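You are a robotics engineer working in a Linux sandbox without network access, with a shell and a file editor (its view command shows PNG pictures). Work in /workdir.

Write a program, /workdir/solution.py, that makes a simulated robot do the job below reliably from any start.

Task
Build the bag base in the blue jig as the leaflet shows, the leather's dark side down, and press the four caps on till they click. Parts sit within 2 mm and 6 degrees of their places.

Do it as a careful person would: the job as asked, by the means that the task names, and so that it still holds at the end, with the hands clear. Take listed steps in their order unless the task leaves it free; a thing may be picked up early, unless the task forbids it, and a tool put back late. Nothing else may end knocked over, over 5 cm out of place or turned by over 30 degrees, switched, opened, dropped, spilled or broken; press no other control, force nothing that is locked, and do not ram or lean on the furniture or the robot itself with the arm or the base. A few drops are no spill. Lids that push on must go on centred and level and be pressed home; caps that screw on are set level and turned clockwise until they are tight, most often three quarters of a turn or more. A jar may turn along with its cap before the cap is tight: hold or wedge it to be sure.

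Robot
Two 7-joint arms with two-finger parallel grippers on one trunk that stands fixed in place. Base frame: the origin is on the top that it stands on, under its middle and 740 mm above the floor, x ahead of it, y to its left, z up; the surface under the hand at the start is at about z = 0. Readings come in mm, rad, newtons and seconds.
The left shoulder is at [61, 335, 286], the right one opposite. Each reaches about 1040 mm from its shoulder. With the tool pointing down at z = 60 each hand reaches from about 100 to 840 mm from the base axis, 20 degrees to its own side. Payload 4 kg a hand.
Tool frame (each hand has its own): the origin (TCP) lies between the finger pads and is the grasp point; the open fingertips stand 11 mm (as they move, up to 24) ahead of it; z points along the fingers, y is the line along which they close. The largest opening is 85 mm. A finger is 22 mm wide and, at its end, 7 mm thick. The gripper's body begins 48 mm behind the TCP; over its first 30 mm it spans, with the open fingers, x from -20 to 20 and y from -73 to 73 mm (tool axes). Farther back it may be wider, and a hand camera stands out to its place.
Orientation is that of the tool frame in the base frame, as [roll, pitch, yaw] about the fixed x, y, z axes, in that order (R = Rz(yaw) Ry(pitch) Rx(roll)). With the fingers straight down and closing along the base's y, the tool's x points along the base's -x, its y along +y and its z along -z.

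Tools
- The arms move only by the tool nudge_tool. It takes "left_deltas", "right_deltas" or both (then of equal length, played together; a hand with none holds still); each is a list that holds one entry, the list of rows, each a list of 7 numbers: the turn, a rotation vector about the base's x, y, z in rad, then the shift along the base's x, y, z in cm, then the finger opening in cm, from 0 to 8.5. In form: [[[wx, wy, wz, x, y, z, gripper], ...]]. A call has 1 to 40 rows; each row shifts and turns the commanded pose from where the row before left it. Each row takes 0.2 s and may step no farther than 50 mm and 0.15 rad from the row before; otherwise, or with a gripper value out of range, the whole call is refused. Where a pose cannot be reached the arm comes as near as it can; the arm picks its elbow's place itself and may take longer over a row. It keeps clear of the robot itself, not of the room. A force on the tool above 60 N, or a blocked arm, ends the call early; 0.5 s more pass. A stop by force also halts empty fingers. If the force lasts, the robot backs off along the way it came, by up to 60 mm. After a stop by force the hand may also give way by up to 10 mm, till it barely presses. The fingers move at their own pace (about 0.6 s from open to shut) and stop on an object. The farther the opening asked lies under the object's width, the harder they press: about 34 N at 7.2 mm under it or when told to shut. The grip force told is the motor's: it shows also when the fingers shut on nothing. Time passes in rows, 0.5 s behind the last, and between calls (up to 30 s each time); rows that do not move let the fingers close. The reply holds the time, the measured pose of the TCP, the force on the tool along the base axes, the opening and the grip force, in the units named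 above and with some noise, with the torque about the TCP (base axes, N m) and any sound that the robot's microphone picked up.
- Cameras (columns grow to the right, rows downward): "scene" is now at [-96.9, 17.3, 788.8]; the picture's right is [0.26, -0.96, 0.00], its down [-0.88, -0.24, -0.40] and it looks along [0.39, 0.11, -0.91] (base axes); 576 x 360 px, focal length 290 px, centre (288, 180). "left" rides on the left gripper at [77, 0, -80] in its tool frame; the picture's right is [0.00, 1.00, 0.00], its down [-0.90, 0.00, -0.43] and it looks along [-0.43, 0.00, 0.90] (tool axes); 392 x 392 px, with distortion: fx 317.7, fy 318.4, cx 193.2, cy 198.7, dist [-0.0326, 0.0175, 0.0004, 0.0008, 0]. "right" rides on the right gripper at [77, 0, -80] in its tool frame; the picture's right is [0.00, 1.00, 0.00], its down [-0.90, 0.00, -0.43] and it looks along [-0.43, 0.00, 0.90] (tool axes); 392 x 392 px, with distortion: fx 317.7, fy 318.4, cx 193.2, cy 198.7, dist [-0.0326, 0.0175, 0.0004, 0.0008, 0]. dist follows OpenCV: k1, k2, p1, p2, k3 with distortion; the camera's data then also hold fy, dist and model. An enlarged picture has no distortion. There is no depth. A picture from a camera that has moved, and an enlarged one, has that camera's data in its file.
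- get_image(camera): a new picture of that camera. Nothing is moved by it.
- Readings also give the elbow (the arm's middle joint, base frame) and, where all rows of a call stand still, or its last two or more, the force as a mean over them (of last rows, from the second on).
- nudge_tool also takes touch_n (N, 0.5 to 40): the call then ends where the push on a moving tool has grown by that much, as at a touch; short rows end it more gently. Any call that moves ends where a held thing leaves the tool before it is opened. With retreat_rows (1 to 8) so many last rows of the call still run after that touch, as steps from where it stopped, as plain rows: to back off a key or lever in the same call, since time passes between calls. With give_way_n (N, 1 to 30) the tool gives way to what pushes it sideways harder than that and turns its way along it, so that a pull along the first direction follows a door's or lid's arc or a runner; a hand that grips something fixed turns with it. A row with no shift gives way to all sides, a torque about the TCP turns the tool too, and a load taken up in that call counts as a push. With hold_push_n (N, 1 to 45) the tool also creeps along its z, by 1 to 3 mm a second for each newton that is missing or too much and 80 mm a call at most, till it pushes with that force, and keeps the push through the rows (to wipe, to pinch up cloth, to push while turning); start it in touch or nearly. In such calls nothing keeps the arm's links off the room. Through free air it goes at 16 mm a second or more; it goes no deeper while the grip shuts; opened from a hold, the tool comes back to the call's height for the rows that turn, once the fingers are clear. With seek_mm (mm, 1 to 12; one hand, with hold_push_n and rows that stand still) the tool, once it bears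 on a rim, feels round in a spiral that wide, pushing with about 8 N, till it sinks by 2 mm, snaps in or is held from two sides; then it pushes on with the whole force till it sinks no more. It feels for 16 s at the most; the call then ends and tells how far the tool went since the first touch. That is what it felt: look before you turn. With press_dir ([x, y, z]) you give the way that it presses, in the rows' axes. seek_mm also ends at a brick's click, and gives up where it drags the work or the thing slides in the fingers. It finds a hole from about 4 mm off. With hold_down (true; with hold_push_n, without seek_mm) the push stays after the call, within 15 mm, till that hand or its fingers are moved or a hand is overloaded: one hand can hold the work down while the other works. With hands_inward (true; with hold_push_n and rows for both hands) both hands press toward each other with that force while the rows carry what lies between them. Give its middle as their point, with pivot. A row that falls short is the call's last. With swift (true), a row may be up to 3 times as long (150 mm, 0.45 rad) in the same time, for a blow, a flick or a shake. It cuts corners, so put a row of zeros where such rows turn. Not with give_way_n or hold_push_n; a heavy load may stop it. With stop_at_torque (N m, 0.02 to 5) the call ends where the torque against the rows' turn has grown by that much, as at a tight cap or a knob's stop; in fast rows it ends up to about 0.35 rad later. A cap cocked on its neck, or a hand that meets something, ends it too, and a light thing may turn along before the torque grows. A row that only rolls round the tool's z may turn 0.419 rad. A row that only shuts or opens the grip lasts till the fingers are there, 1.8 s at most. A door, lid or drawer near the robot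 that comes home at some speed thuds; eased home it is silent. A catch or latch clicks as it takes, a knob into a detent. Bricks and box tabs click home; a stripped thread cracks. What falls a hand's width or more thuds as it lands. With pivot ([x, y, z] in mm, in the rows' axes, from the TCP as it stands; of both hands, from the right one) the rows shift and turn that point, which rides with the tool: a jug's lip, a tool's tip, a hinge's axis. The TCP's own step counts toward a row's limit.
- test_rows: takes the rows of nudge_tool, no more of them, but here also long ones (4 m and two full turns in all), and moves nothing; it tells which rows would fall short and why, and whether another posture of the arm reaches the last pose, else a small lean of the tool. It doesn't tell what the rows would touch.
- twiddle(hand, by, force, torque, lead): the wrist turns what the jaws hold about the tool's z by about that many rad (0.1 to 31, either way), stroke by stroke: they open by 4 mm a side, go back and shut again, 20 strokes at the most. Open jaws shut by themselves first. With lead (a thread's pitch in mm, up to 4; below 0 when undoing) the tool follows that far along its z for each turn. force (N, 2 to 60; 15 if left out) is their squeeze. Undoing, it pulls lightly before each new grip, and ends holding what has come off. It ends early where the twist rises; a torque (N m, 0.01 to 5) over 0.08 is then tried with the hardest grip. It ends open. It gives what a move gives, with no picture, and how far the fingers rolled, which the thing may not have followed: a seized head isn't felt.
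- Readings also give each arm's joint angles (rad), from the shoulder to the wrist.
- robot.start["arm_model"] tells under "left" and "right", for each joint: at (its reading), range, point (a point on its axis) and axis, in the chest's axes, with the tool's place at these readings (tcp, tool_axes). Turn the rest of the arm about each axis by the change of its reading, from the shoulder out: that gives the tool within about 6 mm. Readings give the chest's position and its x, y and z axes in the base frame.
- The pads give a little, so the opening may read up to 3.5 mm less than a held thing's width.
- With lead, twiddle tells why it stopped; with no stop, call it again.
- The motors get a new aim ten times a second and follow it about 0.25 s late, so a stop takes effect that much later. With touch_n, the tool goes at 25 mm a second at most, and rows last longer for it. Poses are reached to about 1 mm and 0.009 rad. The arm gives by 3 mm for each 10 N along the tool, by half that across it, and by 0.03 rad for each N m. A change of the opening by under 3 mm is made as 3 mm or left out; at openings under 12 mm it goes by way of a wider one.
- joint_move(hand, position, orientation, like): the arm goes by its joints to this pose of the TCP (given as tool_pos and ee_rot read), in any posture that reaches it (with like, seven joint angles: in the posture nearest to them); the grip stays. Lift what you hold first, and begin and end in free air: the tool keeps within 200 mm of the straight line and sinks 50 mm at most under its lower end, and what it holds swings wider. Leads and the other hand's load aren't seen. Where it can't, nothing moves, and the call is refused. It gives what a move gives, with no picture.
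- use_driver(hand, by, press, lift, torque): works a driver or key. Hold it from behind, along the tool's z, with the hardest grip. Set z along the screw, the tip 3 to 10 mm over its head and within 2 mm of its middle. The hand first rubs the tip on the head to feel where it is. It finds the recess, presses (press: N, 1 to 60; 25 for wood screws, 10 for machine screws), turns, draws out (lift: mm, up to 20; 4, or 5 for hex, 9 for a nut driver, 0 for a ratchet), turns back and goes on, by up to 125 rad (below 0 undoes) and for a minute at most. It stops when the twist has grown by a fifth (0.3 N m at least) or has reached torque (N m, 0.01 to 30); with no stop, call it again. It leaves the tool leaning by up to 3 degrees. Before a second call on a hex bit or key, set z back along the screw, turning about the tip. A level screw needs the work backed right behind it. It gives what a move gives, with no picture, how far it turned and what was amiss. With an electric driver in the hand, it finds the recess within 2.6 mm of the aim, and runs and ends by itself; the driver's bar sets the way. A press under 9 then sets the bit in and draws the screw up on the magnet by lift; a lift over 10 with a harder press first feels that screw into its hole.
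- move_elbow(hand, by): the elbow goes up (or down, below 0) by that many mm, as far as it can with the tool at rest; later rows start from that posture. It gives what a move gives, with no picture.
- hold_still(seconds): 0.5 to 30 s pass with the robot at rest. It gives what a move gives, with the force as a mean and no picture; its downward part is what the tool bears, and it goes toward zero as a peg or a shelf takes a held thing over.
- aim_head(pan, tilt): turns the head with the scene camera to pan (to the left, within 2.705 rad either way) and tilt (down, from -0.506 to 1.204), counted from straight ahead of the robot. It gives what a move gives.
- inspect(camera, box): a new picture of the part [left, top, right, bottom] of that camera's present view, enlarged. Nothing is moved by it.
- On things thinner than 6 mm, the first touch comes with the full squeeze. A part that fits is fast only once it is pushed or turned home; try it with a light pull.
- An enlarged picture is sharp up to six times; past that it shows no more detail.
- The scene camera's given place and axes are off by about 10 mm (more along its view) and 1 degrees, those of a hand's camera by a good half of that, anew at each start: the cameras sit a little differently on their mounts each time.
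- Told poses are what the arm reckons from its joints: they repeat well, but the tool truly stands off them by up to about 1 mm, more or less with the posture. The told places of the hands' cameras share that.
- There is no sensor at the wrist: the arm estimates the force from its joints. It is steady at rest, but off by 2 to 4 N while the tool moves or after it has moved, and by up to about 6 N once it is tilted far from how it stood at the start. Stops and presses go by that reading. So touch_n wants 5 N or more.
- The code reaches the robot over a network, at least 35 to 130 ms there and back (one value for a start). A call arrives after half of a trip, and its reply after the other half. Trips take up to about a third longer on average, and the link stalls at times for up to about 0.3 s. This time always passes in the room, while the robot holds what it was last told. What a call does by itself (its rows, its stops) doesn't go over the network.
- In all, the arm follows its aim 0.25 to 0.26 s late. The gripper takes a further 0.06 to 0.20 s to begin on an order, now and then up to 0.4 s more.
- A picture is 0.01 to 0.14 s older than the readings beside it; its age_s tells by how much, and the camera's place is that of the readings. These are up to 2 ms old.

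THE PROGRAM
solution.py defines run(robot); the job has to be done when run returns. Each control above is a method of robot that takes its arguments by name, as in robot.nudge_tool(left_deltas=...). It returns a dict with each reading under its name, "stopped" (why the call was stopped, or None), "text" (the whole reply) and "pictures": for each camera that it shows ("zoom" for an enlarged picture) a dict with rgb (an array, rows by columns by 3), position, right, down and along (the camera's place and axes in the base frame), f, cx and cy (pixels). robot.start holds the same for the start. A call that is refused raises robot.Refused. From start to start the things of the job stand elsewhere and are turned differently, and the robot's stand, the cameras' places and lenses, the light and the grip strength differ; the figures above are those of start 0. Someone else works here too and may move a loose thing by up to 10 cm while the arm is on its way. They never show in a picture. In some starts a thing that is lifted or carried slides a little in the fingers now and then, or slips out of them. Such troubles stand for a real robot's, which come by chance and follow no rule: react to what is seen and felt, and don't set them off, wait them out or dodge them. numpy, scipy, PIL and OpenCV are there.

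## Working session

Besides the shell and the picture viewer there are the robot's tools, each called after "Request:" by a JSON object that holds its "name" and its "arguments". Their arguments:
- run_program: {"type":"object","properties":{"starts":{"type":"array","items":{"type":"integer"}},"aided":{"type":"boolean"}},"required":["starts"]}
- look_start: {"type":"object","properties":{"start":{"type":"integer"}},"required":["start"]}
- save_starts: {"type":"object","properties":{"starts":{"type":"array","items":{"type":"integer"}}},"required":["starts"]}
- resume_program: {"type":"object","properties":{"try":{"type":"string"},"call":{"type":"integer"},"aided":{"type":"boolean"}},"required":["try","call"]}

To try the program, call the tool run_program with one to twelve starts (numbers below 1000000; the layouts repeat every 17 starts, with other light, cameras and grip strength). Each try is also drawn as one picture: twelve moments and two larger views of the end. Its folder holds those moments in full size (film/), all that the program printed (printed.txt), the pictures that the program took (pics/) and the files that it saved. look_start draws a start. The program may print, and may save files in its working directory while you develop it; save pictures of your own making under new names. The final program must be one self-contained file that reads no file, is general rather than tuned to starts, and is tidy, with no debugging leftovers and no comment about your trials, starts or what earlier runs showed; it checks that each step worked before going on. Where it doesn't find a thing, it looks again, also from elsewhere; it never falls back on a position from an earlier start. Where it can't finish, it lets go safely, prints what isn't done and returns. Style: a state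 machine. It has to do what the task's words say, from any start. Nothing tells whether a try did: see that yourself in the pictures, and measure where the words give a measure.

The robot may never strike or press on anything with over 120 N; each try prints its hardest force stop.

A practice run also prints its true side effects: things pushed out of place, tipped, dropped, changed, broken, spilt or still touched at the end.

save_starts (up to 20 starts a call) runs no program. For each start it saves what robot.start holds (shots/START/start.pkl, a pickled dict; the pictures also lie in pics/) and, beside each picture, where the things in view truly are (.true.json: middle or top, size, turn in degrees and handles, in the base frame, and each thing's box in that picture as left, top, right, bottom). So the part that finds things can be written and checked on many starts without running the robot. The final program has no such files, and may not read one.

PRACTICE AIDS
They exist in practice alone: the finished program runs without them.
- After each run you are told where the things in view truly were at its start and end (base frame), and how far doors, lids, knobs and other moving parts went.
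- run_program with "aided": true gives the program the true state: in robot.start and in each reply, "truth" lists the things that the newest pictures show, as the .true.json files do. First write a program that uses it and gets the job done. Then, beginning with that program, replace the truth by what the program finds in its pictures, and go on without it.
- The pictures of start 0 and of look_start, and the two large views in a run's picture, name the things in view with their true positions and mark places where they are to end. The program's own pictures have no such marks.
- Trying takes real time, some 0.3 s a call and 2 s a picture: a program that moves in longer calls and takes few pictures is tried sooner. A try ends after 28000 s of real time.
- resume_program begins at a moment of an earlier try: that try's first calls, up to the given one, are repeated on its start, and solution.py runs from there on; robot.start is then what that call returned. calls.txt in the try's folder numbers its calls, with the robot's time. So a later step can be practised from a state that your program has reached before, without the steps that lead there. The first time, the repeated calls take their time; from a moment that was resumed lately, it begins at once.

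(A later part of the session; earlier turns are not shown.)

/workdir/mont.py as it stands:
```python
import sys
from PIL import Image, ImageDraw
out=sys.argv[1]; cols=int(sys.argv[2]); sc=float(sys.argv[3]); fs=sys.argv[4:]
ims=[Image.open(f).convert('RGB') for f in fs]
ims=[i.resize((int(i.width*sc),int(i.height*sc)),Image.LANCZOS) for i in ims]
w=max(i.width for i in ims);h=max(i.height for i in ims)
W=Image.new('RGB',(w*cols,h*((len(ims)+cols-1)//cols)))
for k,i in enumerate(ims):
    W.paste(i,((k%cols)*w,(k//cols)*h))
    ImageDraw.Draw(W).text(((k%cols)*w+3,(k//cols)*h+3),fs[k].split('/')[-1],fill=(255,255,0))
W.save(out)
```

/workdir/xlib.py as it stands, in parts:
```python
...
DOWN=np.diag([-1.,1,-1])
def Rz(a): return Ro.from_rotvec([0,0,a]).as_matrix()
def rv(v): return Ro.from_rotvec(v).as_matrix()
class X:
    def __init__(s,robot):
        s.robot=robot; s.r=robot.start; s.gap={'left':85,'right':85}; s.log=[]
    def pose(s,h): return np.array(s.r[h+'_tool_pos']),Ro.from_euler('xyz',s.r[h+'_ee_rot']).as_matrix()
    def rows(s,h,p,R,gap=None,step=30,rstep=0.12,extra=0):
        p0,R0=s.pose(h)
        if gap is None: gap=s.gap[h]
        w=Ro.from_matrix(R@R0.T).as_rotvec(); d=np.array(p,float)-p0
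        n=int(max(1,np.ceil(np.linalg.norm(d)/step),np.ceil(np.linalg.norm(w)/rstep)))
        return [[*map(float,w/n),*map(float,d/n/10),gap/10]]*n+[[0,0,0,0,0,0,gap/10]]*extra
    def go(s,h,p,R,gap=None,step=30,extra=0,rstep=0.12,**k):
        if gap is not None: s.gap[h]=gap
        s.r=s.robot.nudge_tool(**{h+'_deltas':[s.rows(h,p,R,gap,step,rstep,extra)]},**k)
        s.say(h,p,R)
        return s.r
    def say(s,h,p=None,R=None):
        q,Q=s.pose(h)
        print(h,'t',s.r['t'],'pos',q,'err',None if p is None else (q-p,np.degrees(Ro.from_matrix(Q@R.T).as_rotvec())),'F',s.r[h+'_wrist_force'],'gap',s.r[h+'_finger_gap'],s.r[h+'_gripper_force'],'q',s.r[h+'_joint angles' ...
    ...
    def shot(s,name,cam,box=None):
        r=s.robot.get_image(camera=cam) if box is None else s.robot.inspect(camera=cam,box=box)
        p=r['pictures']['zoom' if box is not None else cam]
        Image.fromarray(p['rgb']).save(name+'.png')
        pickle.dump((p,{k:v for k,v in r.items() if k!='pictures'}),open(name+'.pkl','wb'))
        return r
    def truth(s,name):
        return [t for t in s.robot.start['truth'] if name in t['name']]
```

View /tmp/a.png

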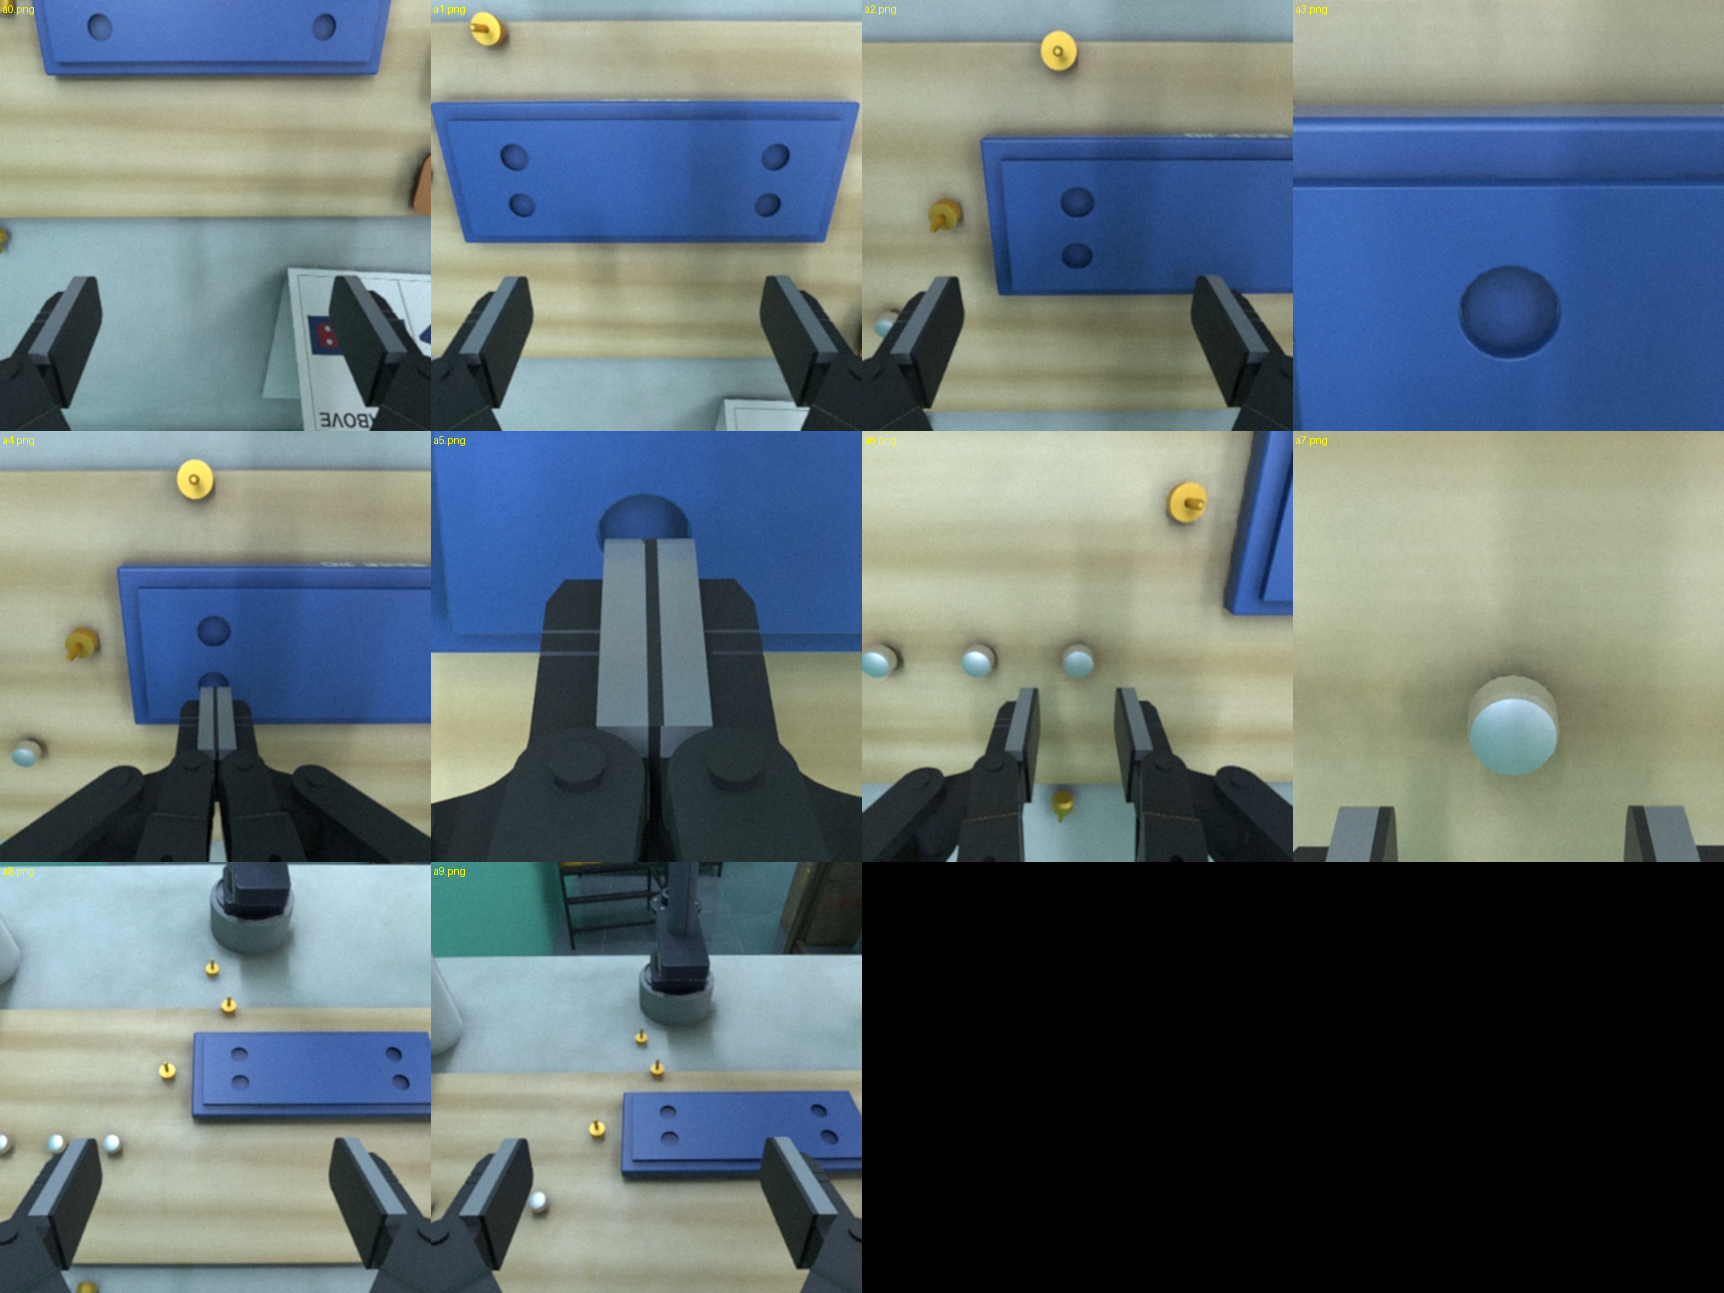

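View /workdir/runs/005_start3/film.png

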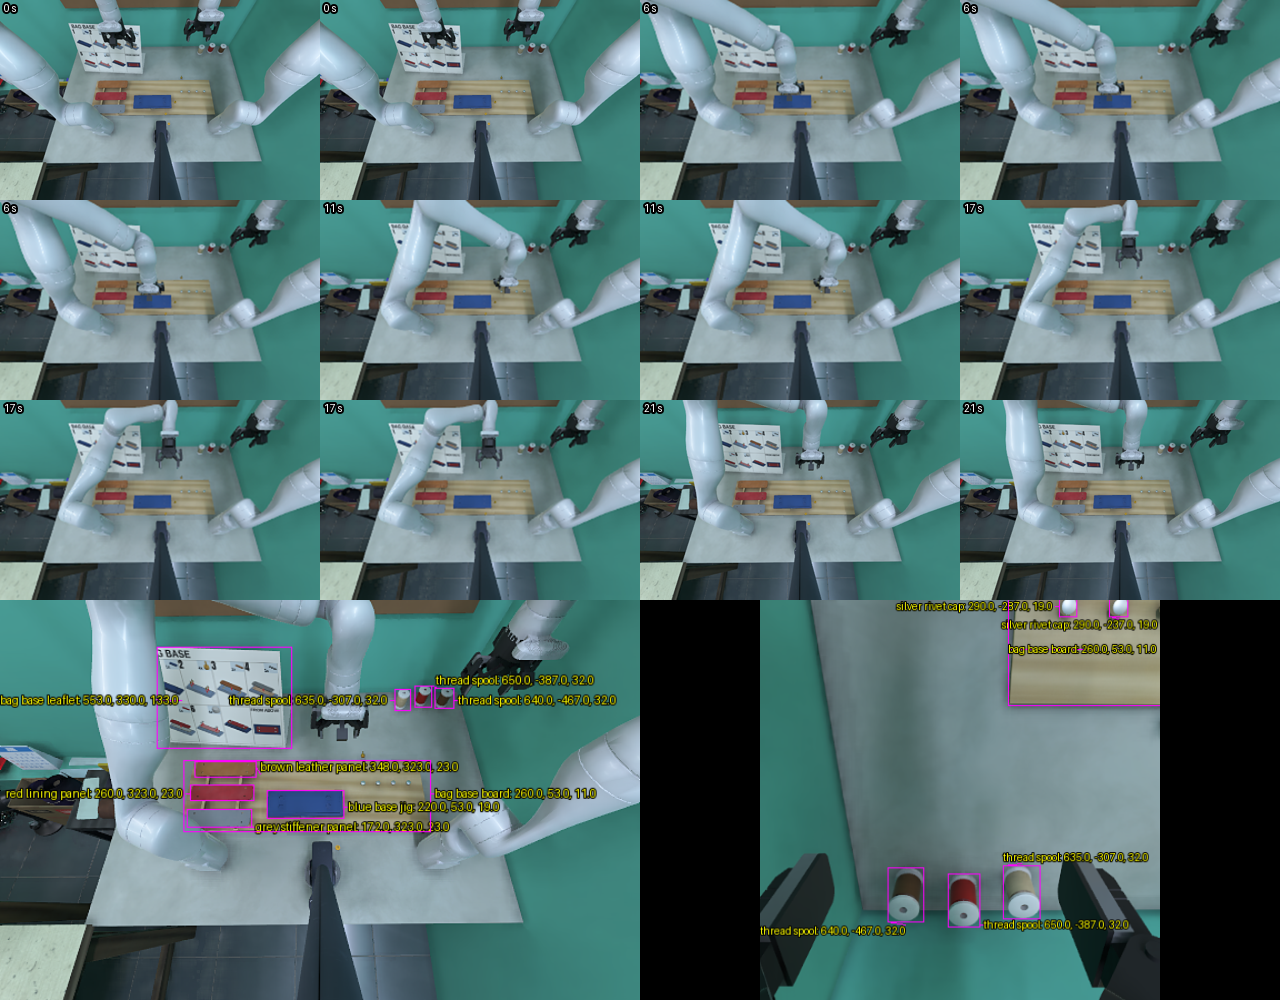

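```bash
cd /workdir; python3 - <<'EOF'
import pickle, numpy as np
from scipy.spatial.transform import Rotation as Ro
np.set_printoptions(precision=4,suppress=True,linewidth=200)
A=[]
for s in range(17):
    d=pickle.load(open(f'shots/{s}/start.pkl','rb'))
    for h in ('left','right'):
        p=d['pictures'][h]; m=d['arm_model'][h]
        C=np.array(d['chest axes']).T
        R=C@np.array(m['tool_axes']).T; t=C@np.array(m['tcp'])+d['chest position']
        R2=Ro.from_euler('xyz',d[h+'_ee_rot']).as_matrix(); t2=np.array(d[h+'_tool_pos'])
        Rc=np.array([p['right'],p['down'],p['along']]).T
        N=np.array([[0,1,0],[-.903,0,-.43],[-.43,0,.903]]).T
        A.append(np.r_[R.T@(p['position']-t),Ro.from_matrix(R.T@Rc@N.T).as_rotvec(),R2.T@(p['position']-t2),Ro.from_matrix(R2.T@Rc@N.T).as_rotvec()])
        if s<3: print(p['f'],p['fy'],p['cx'],p['cy'],p['dist'])
A=np.array(A); print(A.mean(0)); print(A.std(0))
EOF
python3 - <<'EOF'
import re
s=open('/workdir/xlib.py').read()
s=s.replace("s.log=[]","s.log=[]; s.cmd={h:s.pose(h) for h in ('left','right')}")
s=s.replace("p0,R0=s.pose(h)\n","p0,R0=s.cmd[h]\n")
s=s.replace("        s.say(h,p,R)\n        return","        s.cmd[h]=s.pose(h) if s.r['stopped'] else (np.array(p,float),R)\n        s.say(h,p,R)\n        return")
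s=s.replace("    def truth(","""    def zoom(s,name,cam,P,half):
        p,R=s.pose(cam)
        N=np.array([[0,1,0],[-.903,0,-.43],[-.43,0,.903]])
        c=N@(R.T@(np.array(P)-p)-[77,0,-80]); u=193+318*c[0]/c[2]; v=199+318*c[1]/c[2]; w=int(318*half/c[2])
        u=int(np.clip(u,w,391-w)); v=int(np.clip(v,w,391-w))
        return s.shot(name,cam,[u-w,v-w,u+w,v+w])
    def truth(""")
open('/workdir/xlib.py','w').write(s)
EOF
cat > e2.py <<'EOF'
def run(robot):
    x=X(robot)
    J=np.array(x.truth('jig')[0]['centre']); J[2]=28
    x.go('right',[400,-400,300],DOWN)
    x.go('left',[330,J[1],200],DOWN)
    def view(R,T,dist):
        along=R@np.array([-.43,0,.903]); return np.array(T)-along*dist-R@np.array([77,0,-80])
    k=0
    for yaw,tx,ty,dist in [(0,0,0,190),(0.7,0,0,190),(1.4,0,0,190),(0.7,0,0,260),(0,0,-0.35,190),(0,0,0.3,190),(0,0.3,0,190),(0,-0.3,0,190),(-0.7,0,0,190),(-1.4,0,0,190),(-2.1,0,0,190),(-2.8,0,0,190),(-1.4,0,0,260),(0,0,0,260)]:
        R=Rz(yaw)@rv([tx,ty,0])@DOWN
        x.go('left',view(R,J,dist),R,extra=1)
        x.shot(f'c{k}','left'); k+=1
    # close views
    for i,(P,half) in enumerate([([205,J[1]-75,28],15),([217,-92,17],15),([290,J[1]-190,20],15),([260,J[1]+195,24],25),([348,J[1]+195,24],25)]):
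        for j,(ty,dy) in enumerate([(0,0),(0.5,0)] if i<3 else [(0,0)]):
            R=rv([0,-ty,0])@DOWN
            if i<3 and j==1: R=Rz(-1.57)@R
            p=view(R,P,150)
            x.go('left',p+[0,0,30],R); x.go('left',p,R,extra=1)
            x.zoom(f'd{i}{j}','left',P,half)
            x.go('left',p+[0,0,30],R)
EOF
cat xlib.py e2.py > solution.py
```

```text
317.7 318.4 193.2 198.7 [-0.0326  0.0175  0.0004  0.0008  0.    ]
317.7 318.4 193.2 198.7 [-0.0326  0.0175  0.0004  0.0008  0.    ]
317.7 318.4 193.2 198.7 [-0.0326  0.0175  0.0004  0.0008  0.    ]
317.7 318.4 193.2 198.7 [-0.0326  0.0175  0.0004  0.0008  0.    ]
317.7 318.4 193.2 198.7 [-0.0326  0.0175  0.0004  0.0008  0.    ]
317.7 318.4 193.2 198.7 [-0.0326  0.0175  0.0004  0.0008  0.    ]
[ 76.9064  -0.0376 -79.5028   0.0002  -0.0006   0.0003  76.9447  -0.0493 -79.5747   0.0001  -0.0007   0.0003]
[1.4385 1.0509 0.1664 0.0007 0.0008 0.0005 1.4719 1.0842 0.1392 0.0009 0.0009 0.001 ]
```

Request:
{"name": "run_program", "arguments": {"starts": [3], "aided": true}}

```text
start 3: the program ran to its end; ended at 73 s after 62 calls; force stops 0; side effects: none; picture: runs/006_start3/film.png
truly, at the start (base frame, mm): brown leather panel middle [348.0, 323.0, 23.0], turned -90.0 degrees; grey stiffener panel middle [172.0, 323.0, 23.0], turned -90.0 degrees; red lining panel middle [260.0, 323.0, 23.0], turned -90.0 degrees; brass bag foot middle [410.0, -148.0, 7.0], turned 84.0 degrees; bag base leaflet middle [553.0, 330.0, 133.0], turned -94.0 degrees; bag base board middle [260.0, 53.0, 11.0], turned -90.0 degrees; blue base jig middle [220.0, 53.0, 19.0], turned -90.0 degrees; thread spool middle [635.0, -307.0, 32.0], turned -90.0 degrees; thread spool middle [650.0, -387.0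, 32.0], turned -90.0 degrees
truly, at the end (base frame, mm): brown leather panel middle [348.0, 323.0, 23.0], turned -90.0 degrees; grey stiffener panel middle [172.0, 323.0, 23.0], turned -90.0 degrees; red lining panel middle [260.0, 323.0, 23.0], turned -90.0 degrees; brass bag foot middle [139.0, -30.0, 21.0], turned 166.0 degrees; brass bag foot middle [217.0, -92.0, 21.0], turned -171.0 degrees; silver rivet cap middle [290.0, -237.0, 19.0], turned -90.0 degrees; silver rivet cap middle [290.0, -287.0, 19.0], turned -90.0 degrees; bag base leaflet middle [553.0, 330.0, 133.0], turned -94.0 degrees; bag base board middle [260.0, 53.0, 11.0], turned -90.0 degrees; blue base jig middle [220.0, 53.0, 19.0], turned -90.0 degrees; thread spool middle [640.0, -467.0, 32.0], turned -90.0 degrees; thread spool middle [650.0, -387.0, 32.0], turned -90.0 degrees; thread spool middle [635.0, -307.0, 32.0], turned -90.0 degrees
([-1.59,  0.69, -0.45]), array([-0.02,  7.84, 14.51])) F [-0.3, 0.2, -0.3] gap 85.1 0.2 q [0.178, 1.091, -1.457, 2.281, 1.723, 0.878, 1.808] None []
left t 58.1 pos [ 300.8 -136.6  104.7] err (array([-1.7 ,  0.4 , -0.75]), array([ 0.09,  0.01, 16.31])) F [-1.2, 0.9, -0.7] gap 85.1 0.1 q [0.513, 1.087, -1.237, 1.482, 1.042, 1.323, 1.014] None []
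left t 59.0 pos [ 300.6 -136.2   74.3] err (array([-1.9 ,  0.8 , -1.15]), array([ 0.11, -0.1 , 16.31])) F [-0.1, -0.4, -1.5] gap 85.1 0.0 q [0.52, 1.124, -1.199, 1.508, 1.077, 1.269, 0.991] None []
left t 60.0 pos [ 301.  -136.3  105.3] err (array([-1.5 ,  0.7 , -0.15]), array([-0.09, -0.01, 16.31])) F [-0.6, 2.2, 0.2] gap 85.1 0.1 q [0.511, 1.087, -1.241, 1.484, 1.045, 1.323, 1.012] None []
left t 63.3 pos [ 288.  -121.4  103.3] err (array([-1.99, -0.01, -1.35]), array([-0.13,  7.97, 14.13])) F [-0.6, 1.7, -1.3] gap 85.1 0.1 q [0.133, 1.182, -1.457, 2.032, 1.578, 0.885, 2.182] None []
left t 64.3 pos [ 288.7 -120.4   72.8] err (array([-1.29,  0.99, -1.85]), array([-0.04,  7.99, 14.37])) F [0.4, 1.3, -0.7] gap 85.1 0.0 q [0.147, 1.236, -1.403, 2.051, 1.681, 0.869, 2.124] None []
left t 65.2 pos [ 288.1 -121.2  103.7] err (array([-1.89,  0.19, -0.95]), array([-0.03,  7.99, 14.25])) F [-0.8, 1.2, -0.8] gap 85.1 0.0 q [0.134, 1.175, -1.452, 2.032, 1.574, 0.881, 2.178] None []
left t 68.5 pos [270.9 249.1 107.5] err (array([-1.6 ,  1.1 , -1.95]), array([-0.12,  0.16, 16.48])) F [1.3, 0.4, 1.4] gap 85.1 0.2 q [-0.63, 0.852, -1.592, 2.443, 1.044, 1.051, 1.175] None []
left t 69.5 pos [272.  248.8  77.4] err (array([-0.5 ,  0.8 , -2.05]), array([ 0.07,  0.13, 16.42])) F [-0.9, 1.3, 0.2] gap 85.1 0.1 q [-0.548, 0.894, -1.459, 2.484, 1.182, 0.99, 1.077] None []
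left t 70.4 pos [271.5 248.7 107. ] err (array([-1.  ,  0.7 , -2.45]), array([-0.04,  0.11, 16.42])) F [-0.7, 0.3, -0.1] gap 85.1 0.1 q [-0.627, 0.84, -1.578, 2.443, 1.042, 1.037, 1.182] None []
left t 71.6 pos [359.9 249.1 107.3] err (array([-0.6 ,  1.1 , -2.15]), array([ 0.03,  0.41, 16.42])) F [-0.4, 2.6, 0.4] gap 85.1 0.0 q [-0.63, 0.953, -1.492, 2.197, 1.075, 1.168, 1.419] None []
left t 72.5 pos [359.5 248.4  77.5] err (array([-1.  ,  0.4 , -1.95]), array([ 0.07,  0.13, 16.42])) F [0.1, 1.9, 1.3] gap 85.1 0.0 q [-0.586, 0.991, -1.407, 2.234, 1.169, 1.11, 1.353] None []
left t 73.4 pos [359.2 248.6 108.2] err (array([-1.3 ,  0.6 , -1.25]), array([ 0.03,  0.  , 16.42])) F [-0.8, 0.6, -1.0] gap 85.1 0.2 q [-0.628, 0.948, -1.494, 2.203, 1.079, 1.164, 1.408] None []
```

```bash
cd /workdir/runs/006_start3; head -18 printed.txt | sed 's/array//g' | cut -c1-210; python3 ../../mont.py /tmp/a.png 4 1.1 d*.png
```

```text
right t 2.2 pos [ 399.7 -400.5  300.9] err (([-0.3, -0.5,  0.9]), ([ 0.21, -0.17, -0.09])) F [-0.4, 3.0, 1.5] gap 85.1 0.0 q [-1.136, 0.271, -1.154, 1.738, 0.253, 1.297, 3.067] None []
left t 4.2 pos [329.6  52.9 199.3] err (([-0.4, -0.1, -0.7]), ([0.21, 0.  , 0.03])) F [-0.5, 2.3, 1.4] gap 85.1 0.0 q [0.328, 0.38, -0.627, 1.845, 0.264, 1.002, 2.077] None []
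left t 6.0 pos [215.3  54.  118.9] err (([ 0.  ,  1.  , -0.67]), ([0.09, 0.  , 0.03])) F [0.0, 0.9, -1.4] gap 85.1 0.1 q [0.586, 0.396, -0.6, 2.182, 0.365, 0.661, 1.7] None []
left t 8.1 pos [216.6  50.  119.3] err (([ 0.19,  0.03, -0.27]), ([ 0.14, -0.03,  0.21])) F [-1.3, -0.3, -0.5] gap 85.1 0.0 q [0.728, 0.37, -0.417, 2.171, 0.246, 0.648, 1.122] None []
left t 10.2 pos [219.4  48.7 119. ] err (([ 0.2 ,  0.33, -0.57]), ([ 0.2 ,  0.17, -0.31])) F [0.2, 1.3, -0.8] gap 85.1 0.0 q [0.859, 0.354, -0.243, 2.166, 0.138, 0.641, 0.548] None []
left t 12.3 pos [193.7  30.3 181.9] err (([ 0.32, -0.28, -0.88]), ([0.11, 0.1 , 0.09])) F [-0.4, 2.4, -1.0] gap 85.1 0.1 q [0.787, 0.248, -0.431, 2.054, 0.133, 0.867, 1.147] None []
left t 14.6 pos [184.2  52.5 111.4] err (([ 0.01, -0.5 , -1.01]), ([-0.09,  0.17,  0.06])) F [-0.8, 1.2, -0.3] gap 85.1 0.2 q [1.201, 0.363, -0.372, 2.334, 0.86, 0.649, 0.845] None []
left t 16.8 pos [242.6  52.9 116.2] err (([ 0.03, -0.1 , -0.67]), ([-0.2 ,  0.11, -0.03])) F [-2.3, 1.6, 1.5] gap 85.1 0.1 q [0.19, 0.667, -0.876, 1.97, 0.311, 0.904, 1.936] None []
left t 18.5 pos [216.   25.7 115.2] err (([ 0.7 , -0.24, -0.28]), ([ 0.03, -0.06, -0.02])) F [1.1, 1.0, 1.0] gap 85.1 0.0 q [0.747, 0.649, -0.665, 1.859, 0.499, 1.117, 1.471] None []
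left t 20.6 pos [216.1  80.2 115.2] err (([ 0.8 ,  0.14, -0.28]), ([ 0.08, -0.11, -0.02])) F [-2.3, -0.3, 0.3] gap 85.1 0.1 q [0.045, 0.361, -0.922, 2.471, 0.469, 0.229, 1.796] None []
left t 22.9 pos [217.   56.  118.7] err (([ 0.59, -0.03, -0.87]), ([0.05, 0.11, 0.08])) F [0.1, 2.3, -0.3] gap 85.1 0.0 q [0.311, 0.536, -1.002, 2.176, 0.66, 0.773, 2.091] None []
left t 25.0 pos [220.2  57.7 118.7] err (([ 1.  ,  0.07, -0.87]), ([-0.17,  0.3 ,  0.02])) F [-0.2, 1.9, 0.5] gap 85.1 0.1 q [0.206, 0.641, -1.18, 2.175, 0.801, 0.869, 2.651] None []
left t 27.1 pos [223.2  57.2 118.3] err (([ 0.83,  0.14, -1.27]), ([-0.23,  0.17, -0.09])) F [-1.3, 2.5, -0.3] gap 85.1 0.1 q [0.129, 0.949, -1.524, 2.169, 1.058, 1.197, 3.056] None []
left t 28.9 pos [222.9  56.5 118.9] err (([-1.53,  1.93, -0.67]), ([-0.29,  0.11, 16.41])) F [-0.1, 3.0, -1.4] gap 85.1 0.0 q [0.351, 1.602, -2.14, 2.173, 1.255, 2.047, 3.061] None []
left t 32.2 pos [212.5  88.7 182.3] err (([-1.59,  1.41, -0.48]), ([-0.14,  0.05, 16.52])) F [-0.2, 0.1, -1.3] gap 85.1 0.0 q [0.086, 1.112, -1.948, 2.159, 0.988, 1.597, 1.911] None []
left t 35.5 pos [183.4  53.5 182.2] err (([-1.8 ,  0.5 , -0.58]), ([-0.09, -0.01, 16.42])) F [1.4, 1.5, -1.4] gap 85.1 0.1 q [0.134, 0.761, -1.623, 2.11, 0.824, 1.222, 0.724] None []
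left t 37.0 pos [215.7 -21.3 112.8] err (([-1.8 ,  0.7 , -0.65]), ([ 0.09,  0.01, 16.31])) F [0.3, -0.3, 0.3] gap 85.1 0.1 q [0.363, 0.935, -1.351, 1.969, 1.021, 1.171, 0.714] None []
left t 37.9 pos [215.7 -21.6  82.8] err (([-1.8 ,  0.4 , -0.65]), ([-0.09, -0.01, 16.31])) F [-0.5, 0.6, 0.0] gap 85.1 0.0 q [0.389, 0.974, -1.286, 2.002, 1.091, 1.108, 0.668] None []
```

View /tmp/a.png

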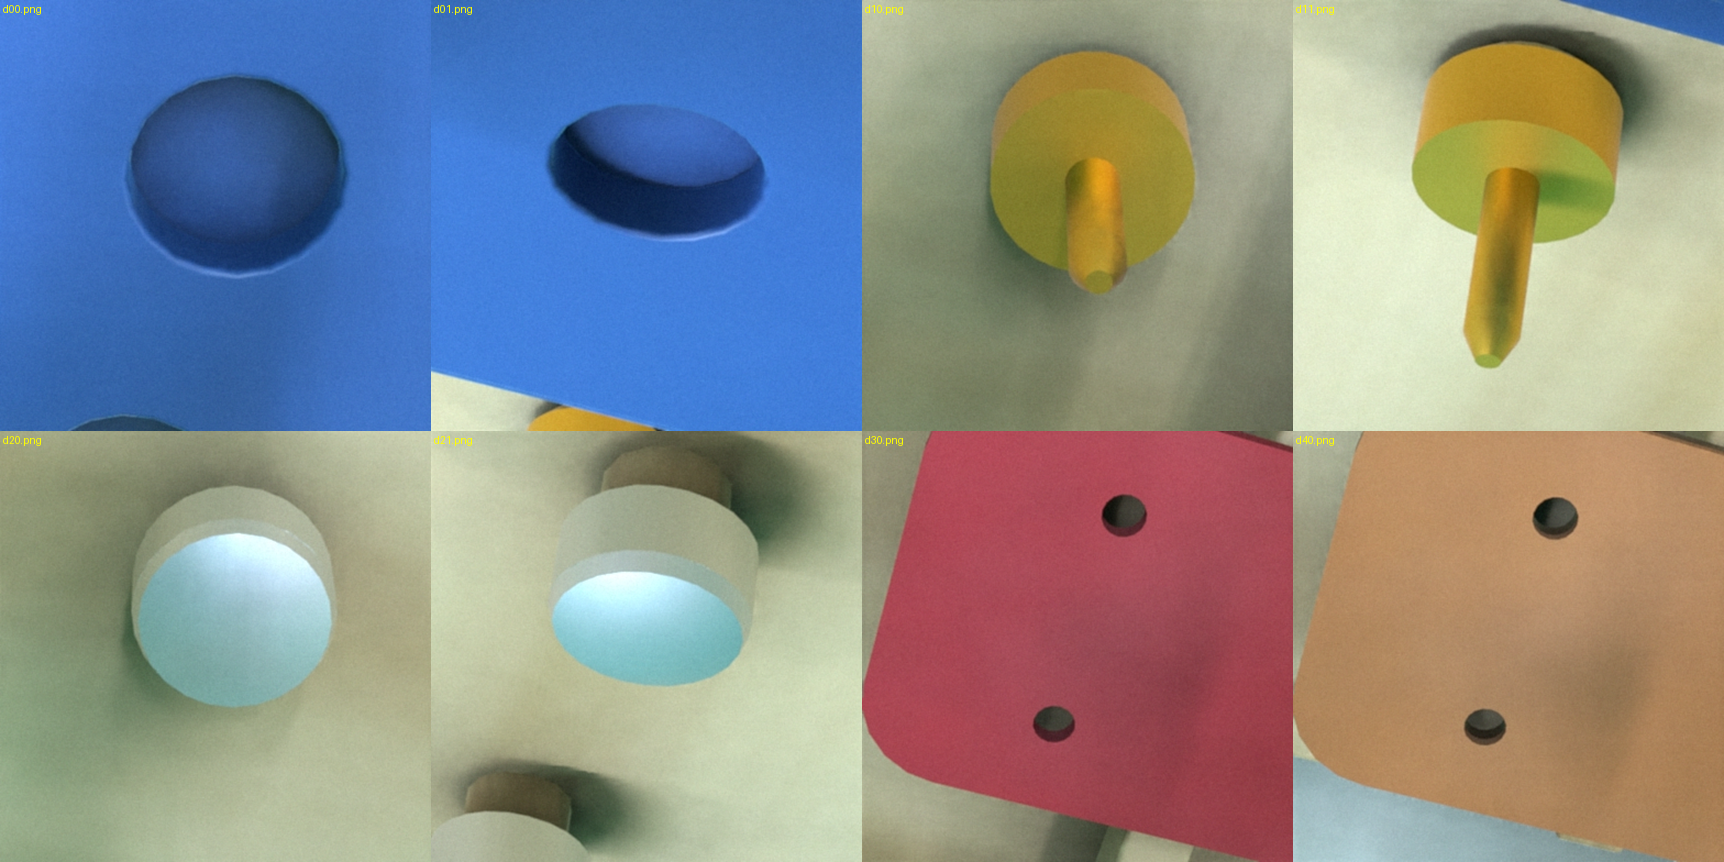

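```bash
cd /workdir; cat > vis0.py <<'EOF'
import numpy as np, cv2, pickle
from scipy.spatial.transform import Rotation as Ro
from scipy.optimize import least_squares
np.set_printoptions(precision=3,suppress=True,linewidth=200)
class View:
    def __init__(s,p,d=np.zeros(6)):
        s.rgb=p['rgb']; s.img=p['rgb'].astype(np.float32)
        s.R0=Ro.from_matrix(np.array([p['right'],p['down'],p['along']]).T).as_matrix(); s.c0=np.array(p['position'],float)
        s.fx=p['f']; s.fy=p.get('fy',p['f']); s.cx=p['cx']; s.cy=p['cy']; s.k=np.array(p.get('dist',np.zeros(5)),float)
        s.set(d)
    def set(s,d):
        s.c=s.c0+s.R0@d[:3]; s.R=s.R0@Ro.from_rotvec(d[3:6]).as_matrix(); return s
    def proj(s,P):
        q=(np.asarray(P,float)-s.c)@s.R; x=q[...,0]/q[...,2]; y=q[...,1]/q[...,2]
        k1,k2,p1,p2,k3=s.k; r=x*x+y*y; g=1+r*(k1+r*(k2+r*k3))
        return np.stack([s.fx*(x*g+2*p1*x*y+p2*(r+2*x*x))+s.cx,s.fy*(y*g+p1*(r+2*y*y)+2*p2*x*y)+s.cy],-1)
    def ray(s,uv):
        K=np.array([[s.fx,0,s.cx],[0,s.fy,s.cy],[0,0,1]])
        n=cv2.undistortPoints(np.asarray(uv,float).reshape(-1,1,2),K,s.k).reshape(np.shape(uv))
        return np.concatenate([n,np.ones(n.shape[:-1]+(1,))],-1)@s.R.T
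    def hit(s,uv,z):
        r=s.ray(uv); return s.c+r*((z-s.c[2])/r[...,2:])
    def sample(s,P,img=None):
        uv=s.proj(P).astype(np.float32)
        return cv2.remap(s.img if img is None else img,uv[...,0],uv[...,1],cv2.INTER_CUBIC,borderMode=cv2.BORDER_REPLICATE)
    def rect(s,C,half,ppm):
        g=np.arange(-half,half+1e-6,1/ppm); X,Y=np.meshgrid(g,g,indexing='ij')
        return s.sample(np.stack([C[0]-X,C[1]-Y,0*X+C[2]],-1))
def circle(v,C,r,w,score,n=72,it=2):
    C=np.array(C,float)
    a=np.arange(n)*2*np.pi/n; U=np.stack([np.cos(a),np.sin(a),0*a],-1)
    for _ in range(it):
        t=np.linspace(r-w,r+w,61)
        pr=v.sample(C+U[:,None]*t[None,:,None])
        g=score(np.gradient(cv2.GaussianBlur(pr,(0,0),1.5,sigmaY=0.5),axis=1))
        k=np.clip(g.argmax(1),1,59); i=np.arange(n)
        rad=t[k]+(t[1]-t[0])*np.clip(0.5*(g[i,k-1]-g[i,k+1])/(g[i,k-1]-2*g[i,k]+g[i,k+1]-1e-9),-1,1)
        E=C+U*rad[:,None]
        f=least_squares(lambda p:np.hypot(E[:,0]-p[0],E[:,1]-p[1])-p[2],[C[0],C[1],r],loss='cauchy',f_scale=0.1)
        C[:2]=f.x[:2]; w=max(w/2,0.8)
    return C,f.x[2],np.median(abs(f.fun))
def find(v,C,r,search,score):
    ppm=3; im=v.rect(C,search+r+2,ppm); im=cv2.GaussianBlur(im,(0,0),1)
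    g=np.arange(-r-1,r+1+1e-6,1/ppm); X,Y=np.meshgrid(g,g,indexing='ij'); rr=np.hypot(X,Y)+1e-9
    ring=np.exp(-0.5*((rr-r)/0.4)**2)
    gx=score(np.gradient(im,axis=0)); gy=score(np.gradient(im,axis=1))
    s=cv2.filter2D(gx,-1,(ring*X/rr).astype('f'))+cv2.filter2D(gy,-1,(ring*Y/rr).astype('f'))
    m=int((r+2)*ppm); s[:m]=s[-m:]=-1e9; s[:,:m]=s[:,-m:]=-1e9
    i,j=np.unravel_index(s.argmax(),s.shape); h=search+r+2
    return np.array([C[0]-(i/ppm-h),C[1]-(j/ppm-h),C[2]])
EOF
cat > cal0.py <<'EOF'
from vis0 import *
D='runs/006_start3/'
V=[View(pickle.load(open(D+f'c{k}.pkl','rb'))[0]) for k in range(14)]
P0=np.array([[220+a,53+b,28.] for a in(-15,15) for b in (-75,75)])
lum=lambda g:g[...,2]
d=np.zeros(6);P=P0.copy()
for rnd in range(2):
    obs=[]
    for k,v in enumerate(V):
        v.set(d)
        for j in range(4):
            uv=v.proj(P[j])
            if uv.min()<20 or uv.max()>372: continue
            c=find(v,P[j],7.7,12 if rnd==0 else 2,lum); c,r,e=circle(v,c,7.7,1.5,lum)
            if e<0.25: obs.append((k,j,v.proj(c),r,e))
    def res(x,nf=False):
        out=[]
        for k,j,uv,r,e in obs:
            v=V[k].set(x[:6]); q=v.proj(x[6:18].reshape(4,3)[j])
            if len(x)>18: q=(q-[v.cx,v.cy])*(1+x[18])+[v.cx,v.cy]+x[19:21]
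            out.append(q-uv)
        return np.ravel(out)
    f=least_squares(res,np.r_[d,P.ravel()],loss='soft_l1',f_scale=0.3); d=f.x[:6]; P=f.x[6:].reshape(4,3)
    print(len(obs),d[:3],np.degrees(d[3:]),P,np.std(f.fun),np.median([o[3] for o in obs]),np.median([o[4] for o in obs]))
for k in range(14): print(k,np.ravel([f.fun[2*i:2*i+2] for i,o in enumerate(obs) if o[0]==k]))
f=least_squares(res,np.r_[f.x,0,0,0],loss='soft_l1',f_scale=0.3); print(f.x,np.std(f.fun))
np.save('/tmp/d.npy',d)
EOF
python3 cal0.py
```

```text
56 [ -1.869   0.986 -12.998] [-0.587  0.4    0.131] [[203.299 -21.244  27.275]
 [203.274 128.769  27.292]
 [233.318 -21.25   27.321]
 [233.312 128.821  27.205]] 0.19691296545317885 7.410040188852122 0.12727799207865154
55 [ -1.97    1.081 -12.799] [-0.566  0.426  0.16 ] [[203.314 -21.156  27.27 ]
 [203.32  128.685  27.361]
 [233.275 -21.164  27.373]
 [233.31  128.693  27.302]] 0.1930346726617187 7.9934322972647855 0.13673997931606285
0 [ 0.12  -0.374 -0.298 -0.122  0.261 -0.247 -0.159 -0.264]
1 [-0.275  0.326 -0.041  0.075 -0.13   0.45  -0.401  0.28 ]
2 [ 0.259 -0.135 -0.001  0.083  0.098 -0.122  0.172  0.17 ]
3 [-0.086  0.054 -0.032  0.242 -0.119  0.134]
4 [ 0.228 -0.215 -0.031 -0.37  -0.146 -0.181 -0.075 -0.56 ]
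5 [-0.137 -0.097 -0.    -0.057 -0.256 -0.078  0.092 -0.138]
6 [ 0.119 -0.047  0.121 -0.247  0.024 -0.127  0.224 -0.281]
7 [ 0.119  0.181 -0.051  0.33   0.21   0.155 -0.142  0.316]
8 [ 0.166  0.196  0.137  0.123  0.12  -0.008  0.102  0.032]
9 [-0.15   0.044  0.16   0.13  -0.14   0.06   0.048  0.028]
10 [-0.095  0.409 -0.23   0.354 -0.042  0.366  0.058  0.228]
11 [ 0.152 -0.115 -0.254 -0.149  0.038 -0.054 -0.263 -0.165]
12 [ 0.166  0.079  0.244 -0.09   0.283  0.055  0.123 -0.024]
13 [-0.066 -0.109 -0.138 -0.119 -0.009  0.015 -0.275 -0.233]
[ -2.065   1.143 -12.779  -0.007   0.008   0.002 203.318 -21.516  27.37  203.17  129.018  27.459 233.419 -21.496  27.468 233.297 129.058  27.405  -0.005   0.057  -0.767] 0.19142878580121356
```

```bash
cd /workdir; cat > m0.py <<'EOF'
from vis0 import *
from PIL import Image, ImageDraw
D='runs/006_start3/'; d=np.load('/tmp/d.npy')
L=lambda n:View(pickle.load(open(D+n+'.pkl','rb'))[0],d)
mag=lambda g:np.linalg.norm(g,axis=-1)
def tri(vs,uvs):
    A=np.zeros((3,3));b=np.zeros(3)
    for v,uv in zip(vs,uvs):
        r=v.ray(np.array(uv,float)); r/=np.linalg.norm(r); M=np.eye(3)-np.outer(r,r); A+=M;b+=M@v.c
    return np.linalg.solve(A,b)
v=L('d00'); c=find(v,[203.3,-21.2,27.3],7.7,3,lambda g:g[...,2]); print('pocket',circle(v,c,7.7,1,lambda g:g[...,2]),circle(v,c,8.2,0.4,mag,it=1))
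for n,x in (('d30',260),('d40',348)):
    v=L(n)
    for dx in (-15,15):
        z=23.4 if n=='d30' else 24.4
        c=find(v,[x+dx-1.7,249,z],3,5,lambda g:g[...,0]); print(n,circle(v,c,3,1,lambda g:g[...,0]))
a,b=L('d10'),L('d11')
s=1/1.1
print('tip',tri([a,b],[((1099-862)*s,281*s),((1488-1293)*s,361*s)]))
print('headtop',tri([a,b],[((1093-862)*s,179*s),((1513-1293)*s,181*s)]))
a2,b2=L('d20'),L('d21')
print('captop',tri([a2,b2],[((235)*s,(620-431)*s),((647-431)*s,(629-431)*s)]))
def draw(v,circs):
    im=Image.fromarray(v.rgb).resize((784,784),Image.BICUBIC); dr=ImageDraw.Draw(im)
    t=np.linspace(0,2*np.pi,40)
    for C,r in circs:
        for u in v.proj(np.array(C)+r*np.stack([np.cos(t),np.sin(t),0*t],-1)):
            u=(u+0.5)*2-0.5; dr.ellipse([u[0]-1,u[1]-1,u[0]+1,u[1]+1],fill=(255,0,0))
    return im
F=tri([a,b],[((1093-862)*s,179*s),((1513-1293)*s,181*s)]); print(circle(a,F,7.5,0.7,mag),circle(b,F,7.5,0.7,mag))
T=tri([a2,b2],[((235)*s,(620-431)*s),((647-431)*s,(629-431)*s)]); print(circle(a2,T,6.9,0.7,mag),circle(b2,T,6.9,0.7,mag))
e=np.array([0,0,1.]);P=np.array([203.3,-21.2,27.3])
W=Image.new('RGB',(784*3,784*2))
for i,(v,c) in enumerate([(a,[(F,7.5),(F-7*e,7.5),(F+14*e,2),(F+17*e,1),(F,2)]),(b,[(F,7.5),(F-7*e,7.5),(F+14*e,2),(F+17*e,1),(F,2)]),(L('d00'),[(P,8),(P-5*e,7.8)]),(a2,[(T,6.8),(T-1.5*e,7.5),(T-8*e,7.5)]),(b2,[(T,6.8),(T-1.5*e,7.5),(T-8*e,7.5)]),(L('d01'),[(P,8),(P-5*e,7.8)])]):
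    W.paste(draw(v,c),((i%3)*784,(i//3)*784))
W.resize((1764,1176),Image.LANCZOS).save('/tmp/a.png')
EOF
python3 m0.py
```

```text
pocket (array([203.713, -20.883,  27.3  ]), np.float64(8.049984530474834), np.float64(0.0480757379012271)) (array([203.635, -20.796,  27.3  ]), np.float64(8.144535567862189), np.float64(0.07471512994387197))
d30 (array([243.759, 248.626,  23.4  ]), np.float64(2.699750895508015), np.float64(0.011304550071328912))
d30 (array([273.843, 248.641,  23.4  ]), np.float64(2.7011730913233873), np.float64(0.015638468451777188))
d40 (array([331.466, 248.534,  24.4  ]), np.float64(2.7003870542493216), np.float64(0.01636411366633106))
d40 (array([361.529, 248.552,  24.4  ]), np.float64(2.702987913515461), np.float64(0.015291043211173694))
tip [215.156 -91.008  33.307]
headtop [215.113 -90.968  17.715]
captop [ 288.044 -136.317   21.968]
(array([215.396, -90.953,  17.715]), np.float64(7.512778317059496), np.float64(0.021862426875039365)) (array([215.157, -91.268,  17.715]), np.float64(7.502745227058449), np.float64(0.01968374669921147))
(array([ 288.31 , -136.334,   21.968]), np.float64(7.013531250458758), np.float64(0.018045721867946618)) (array([ 287.934, -136.414,   21.968]), np.float64(6.992914289075999), np.float64(0.020432063776488985))
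```

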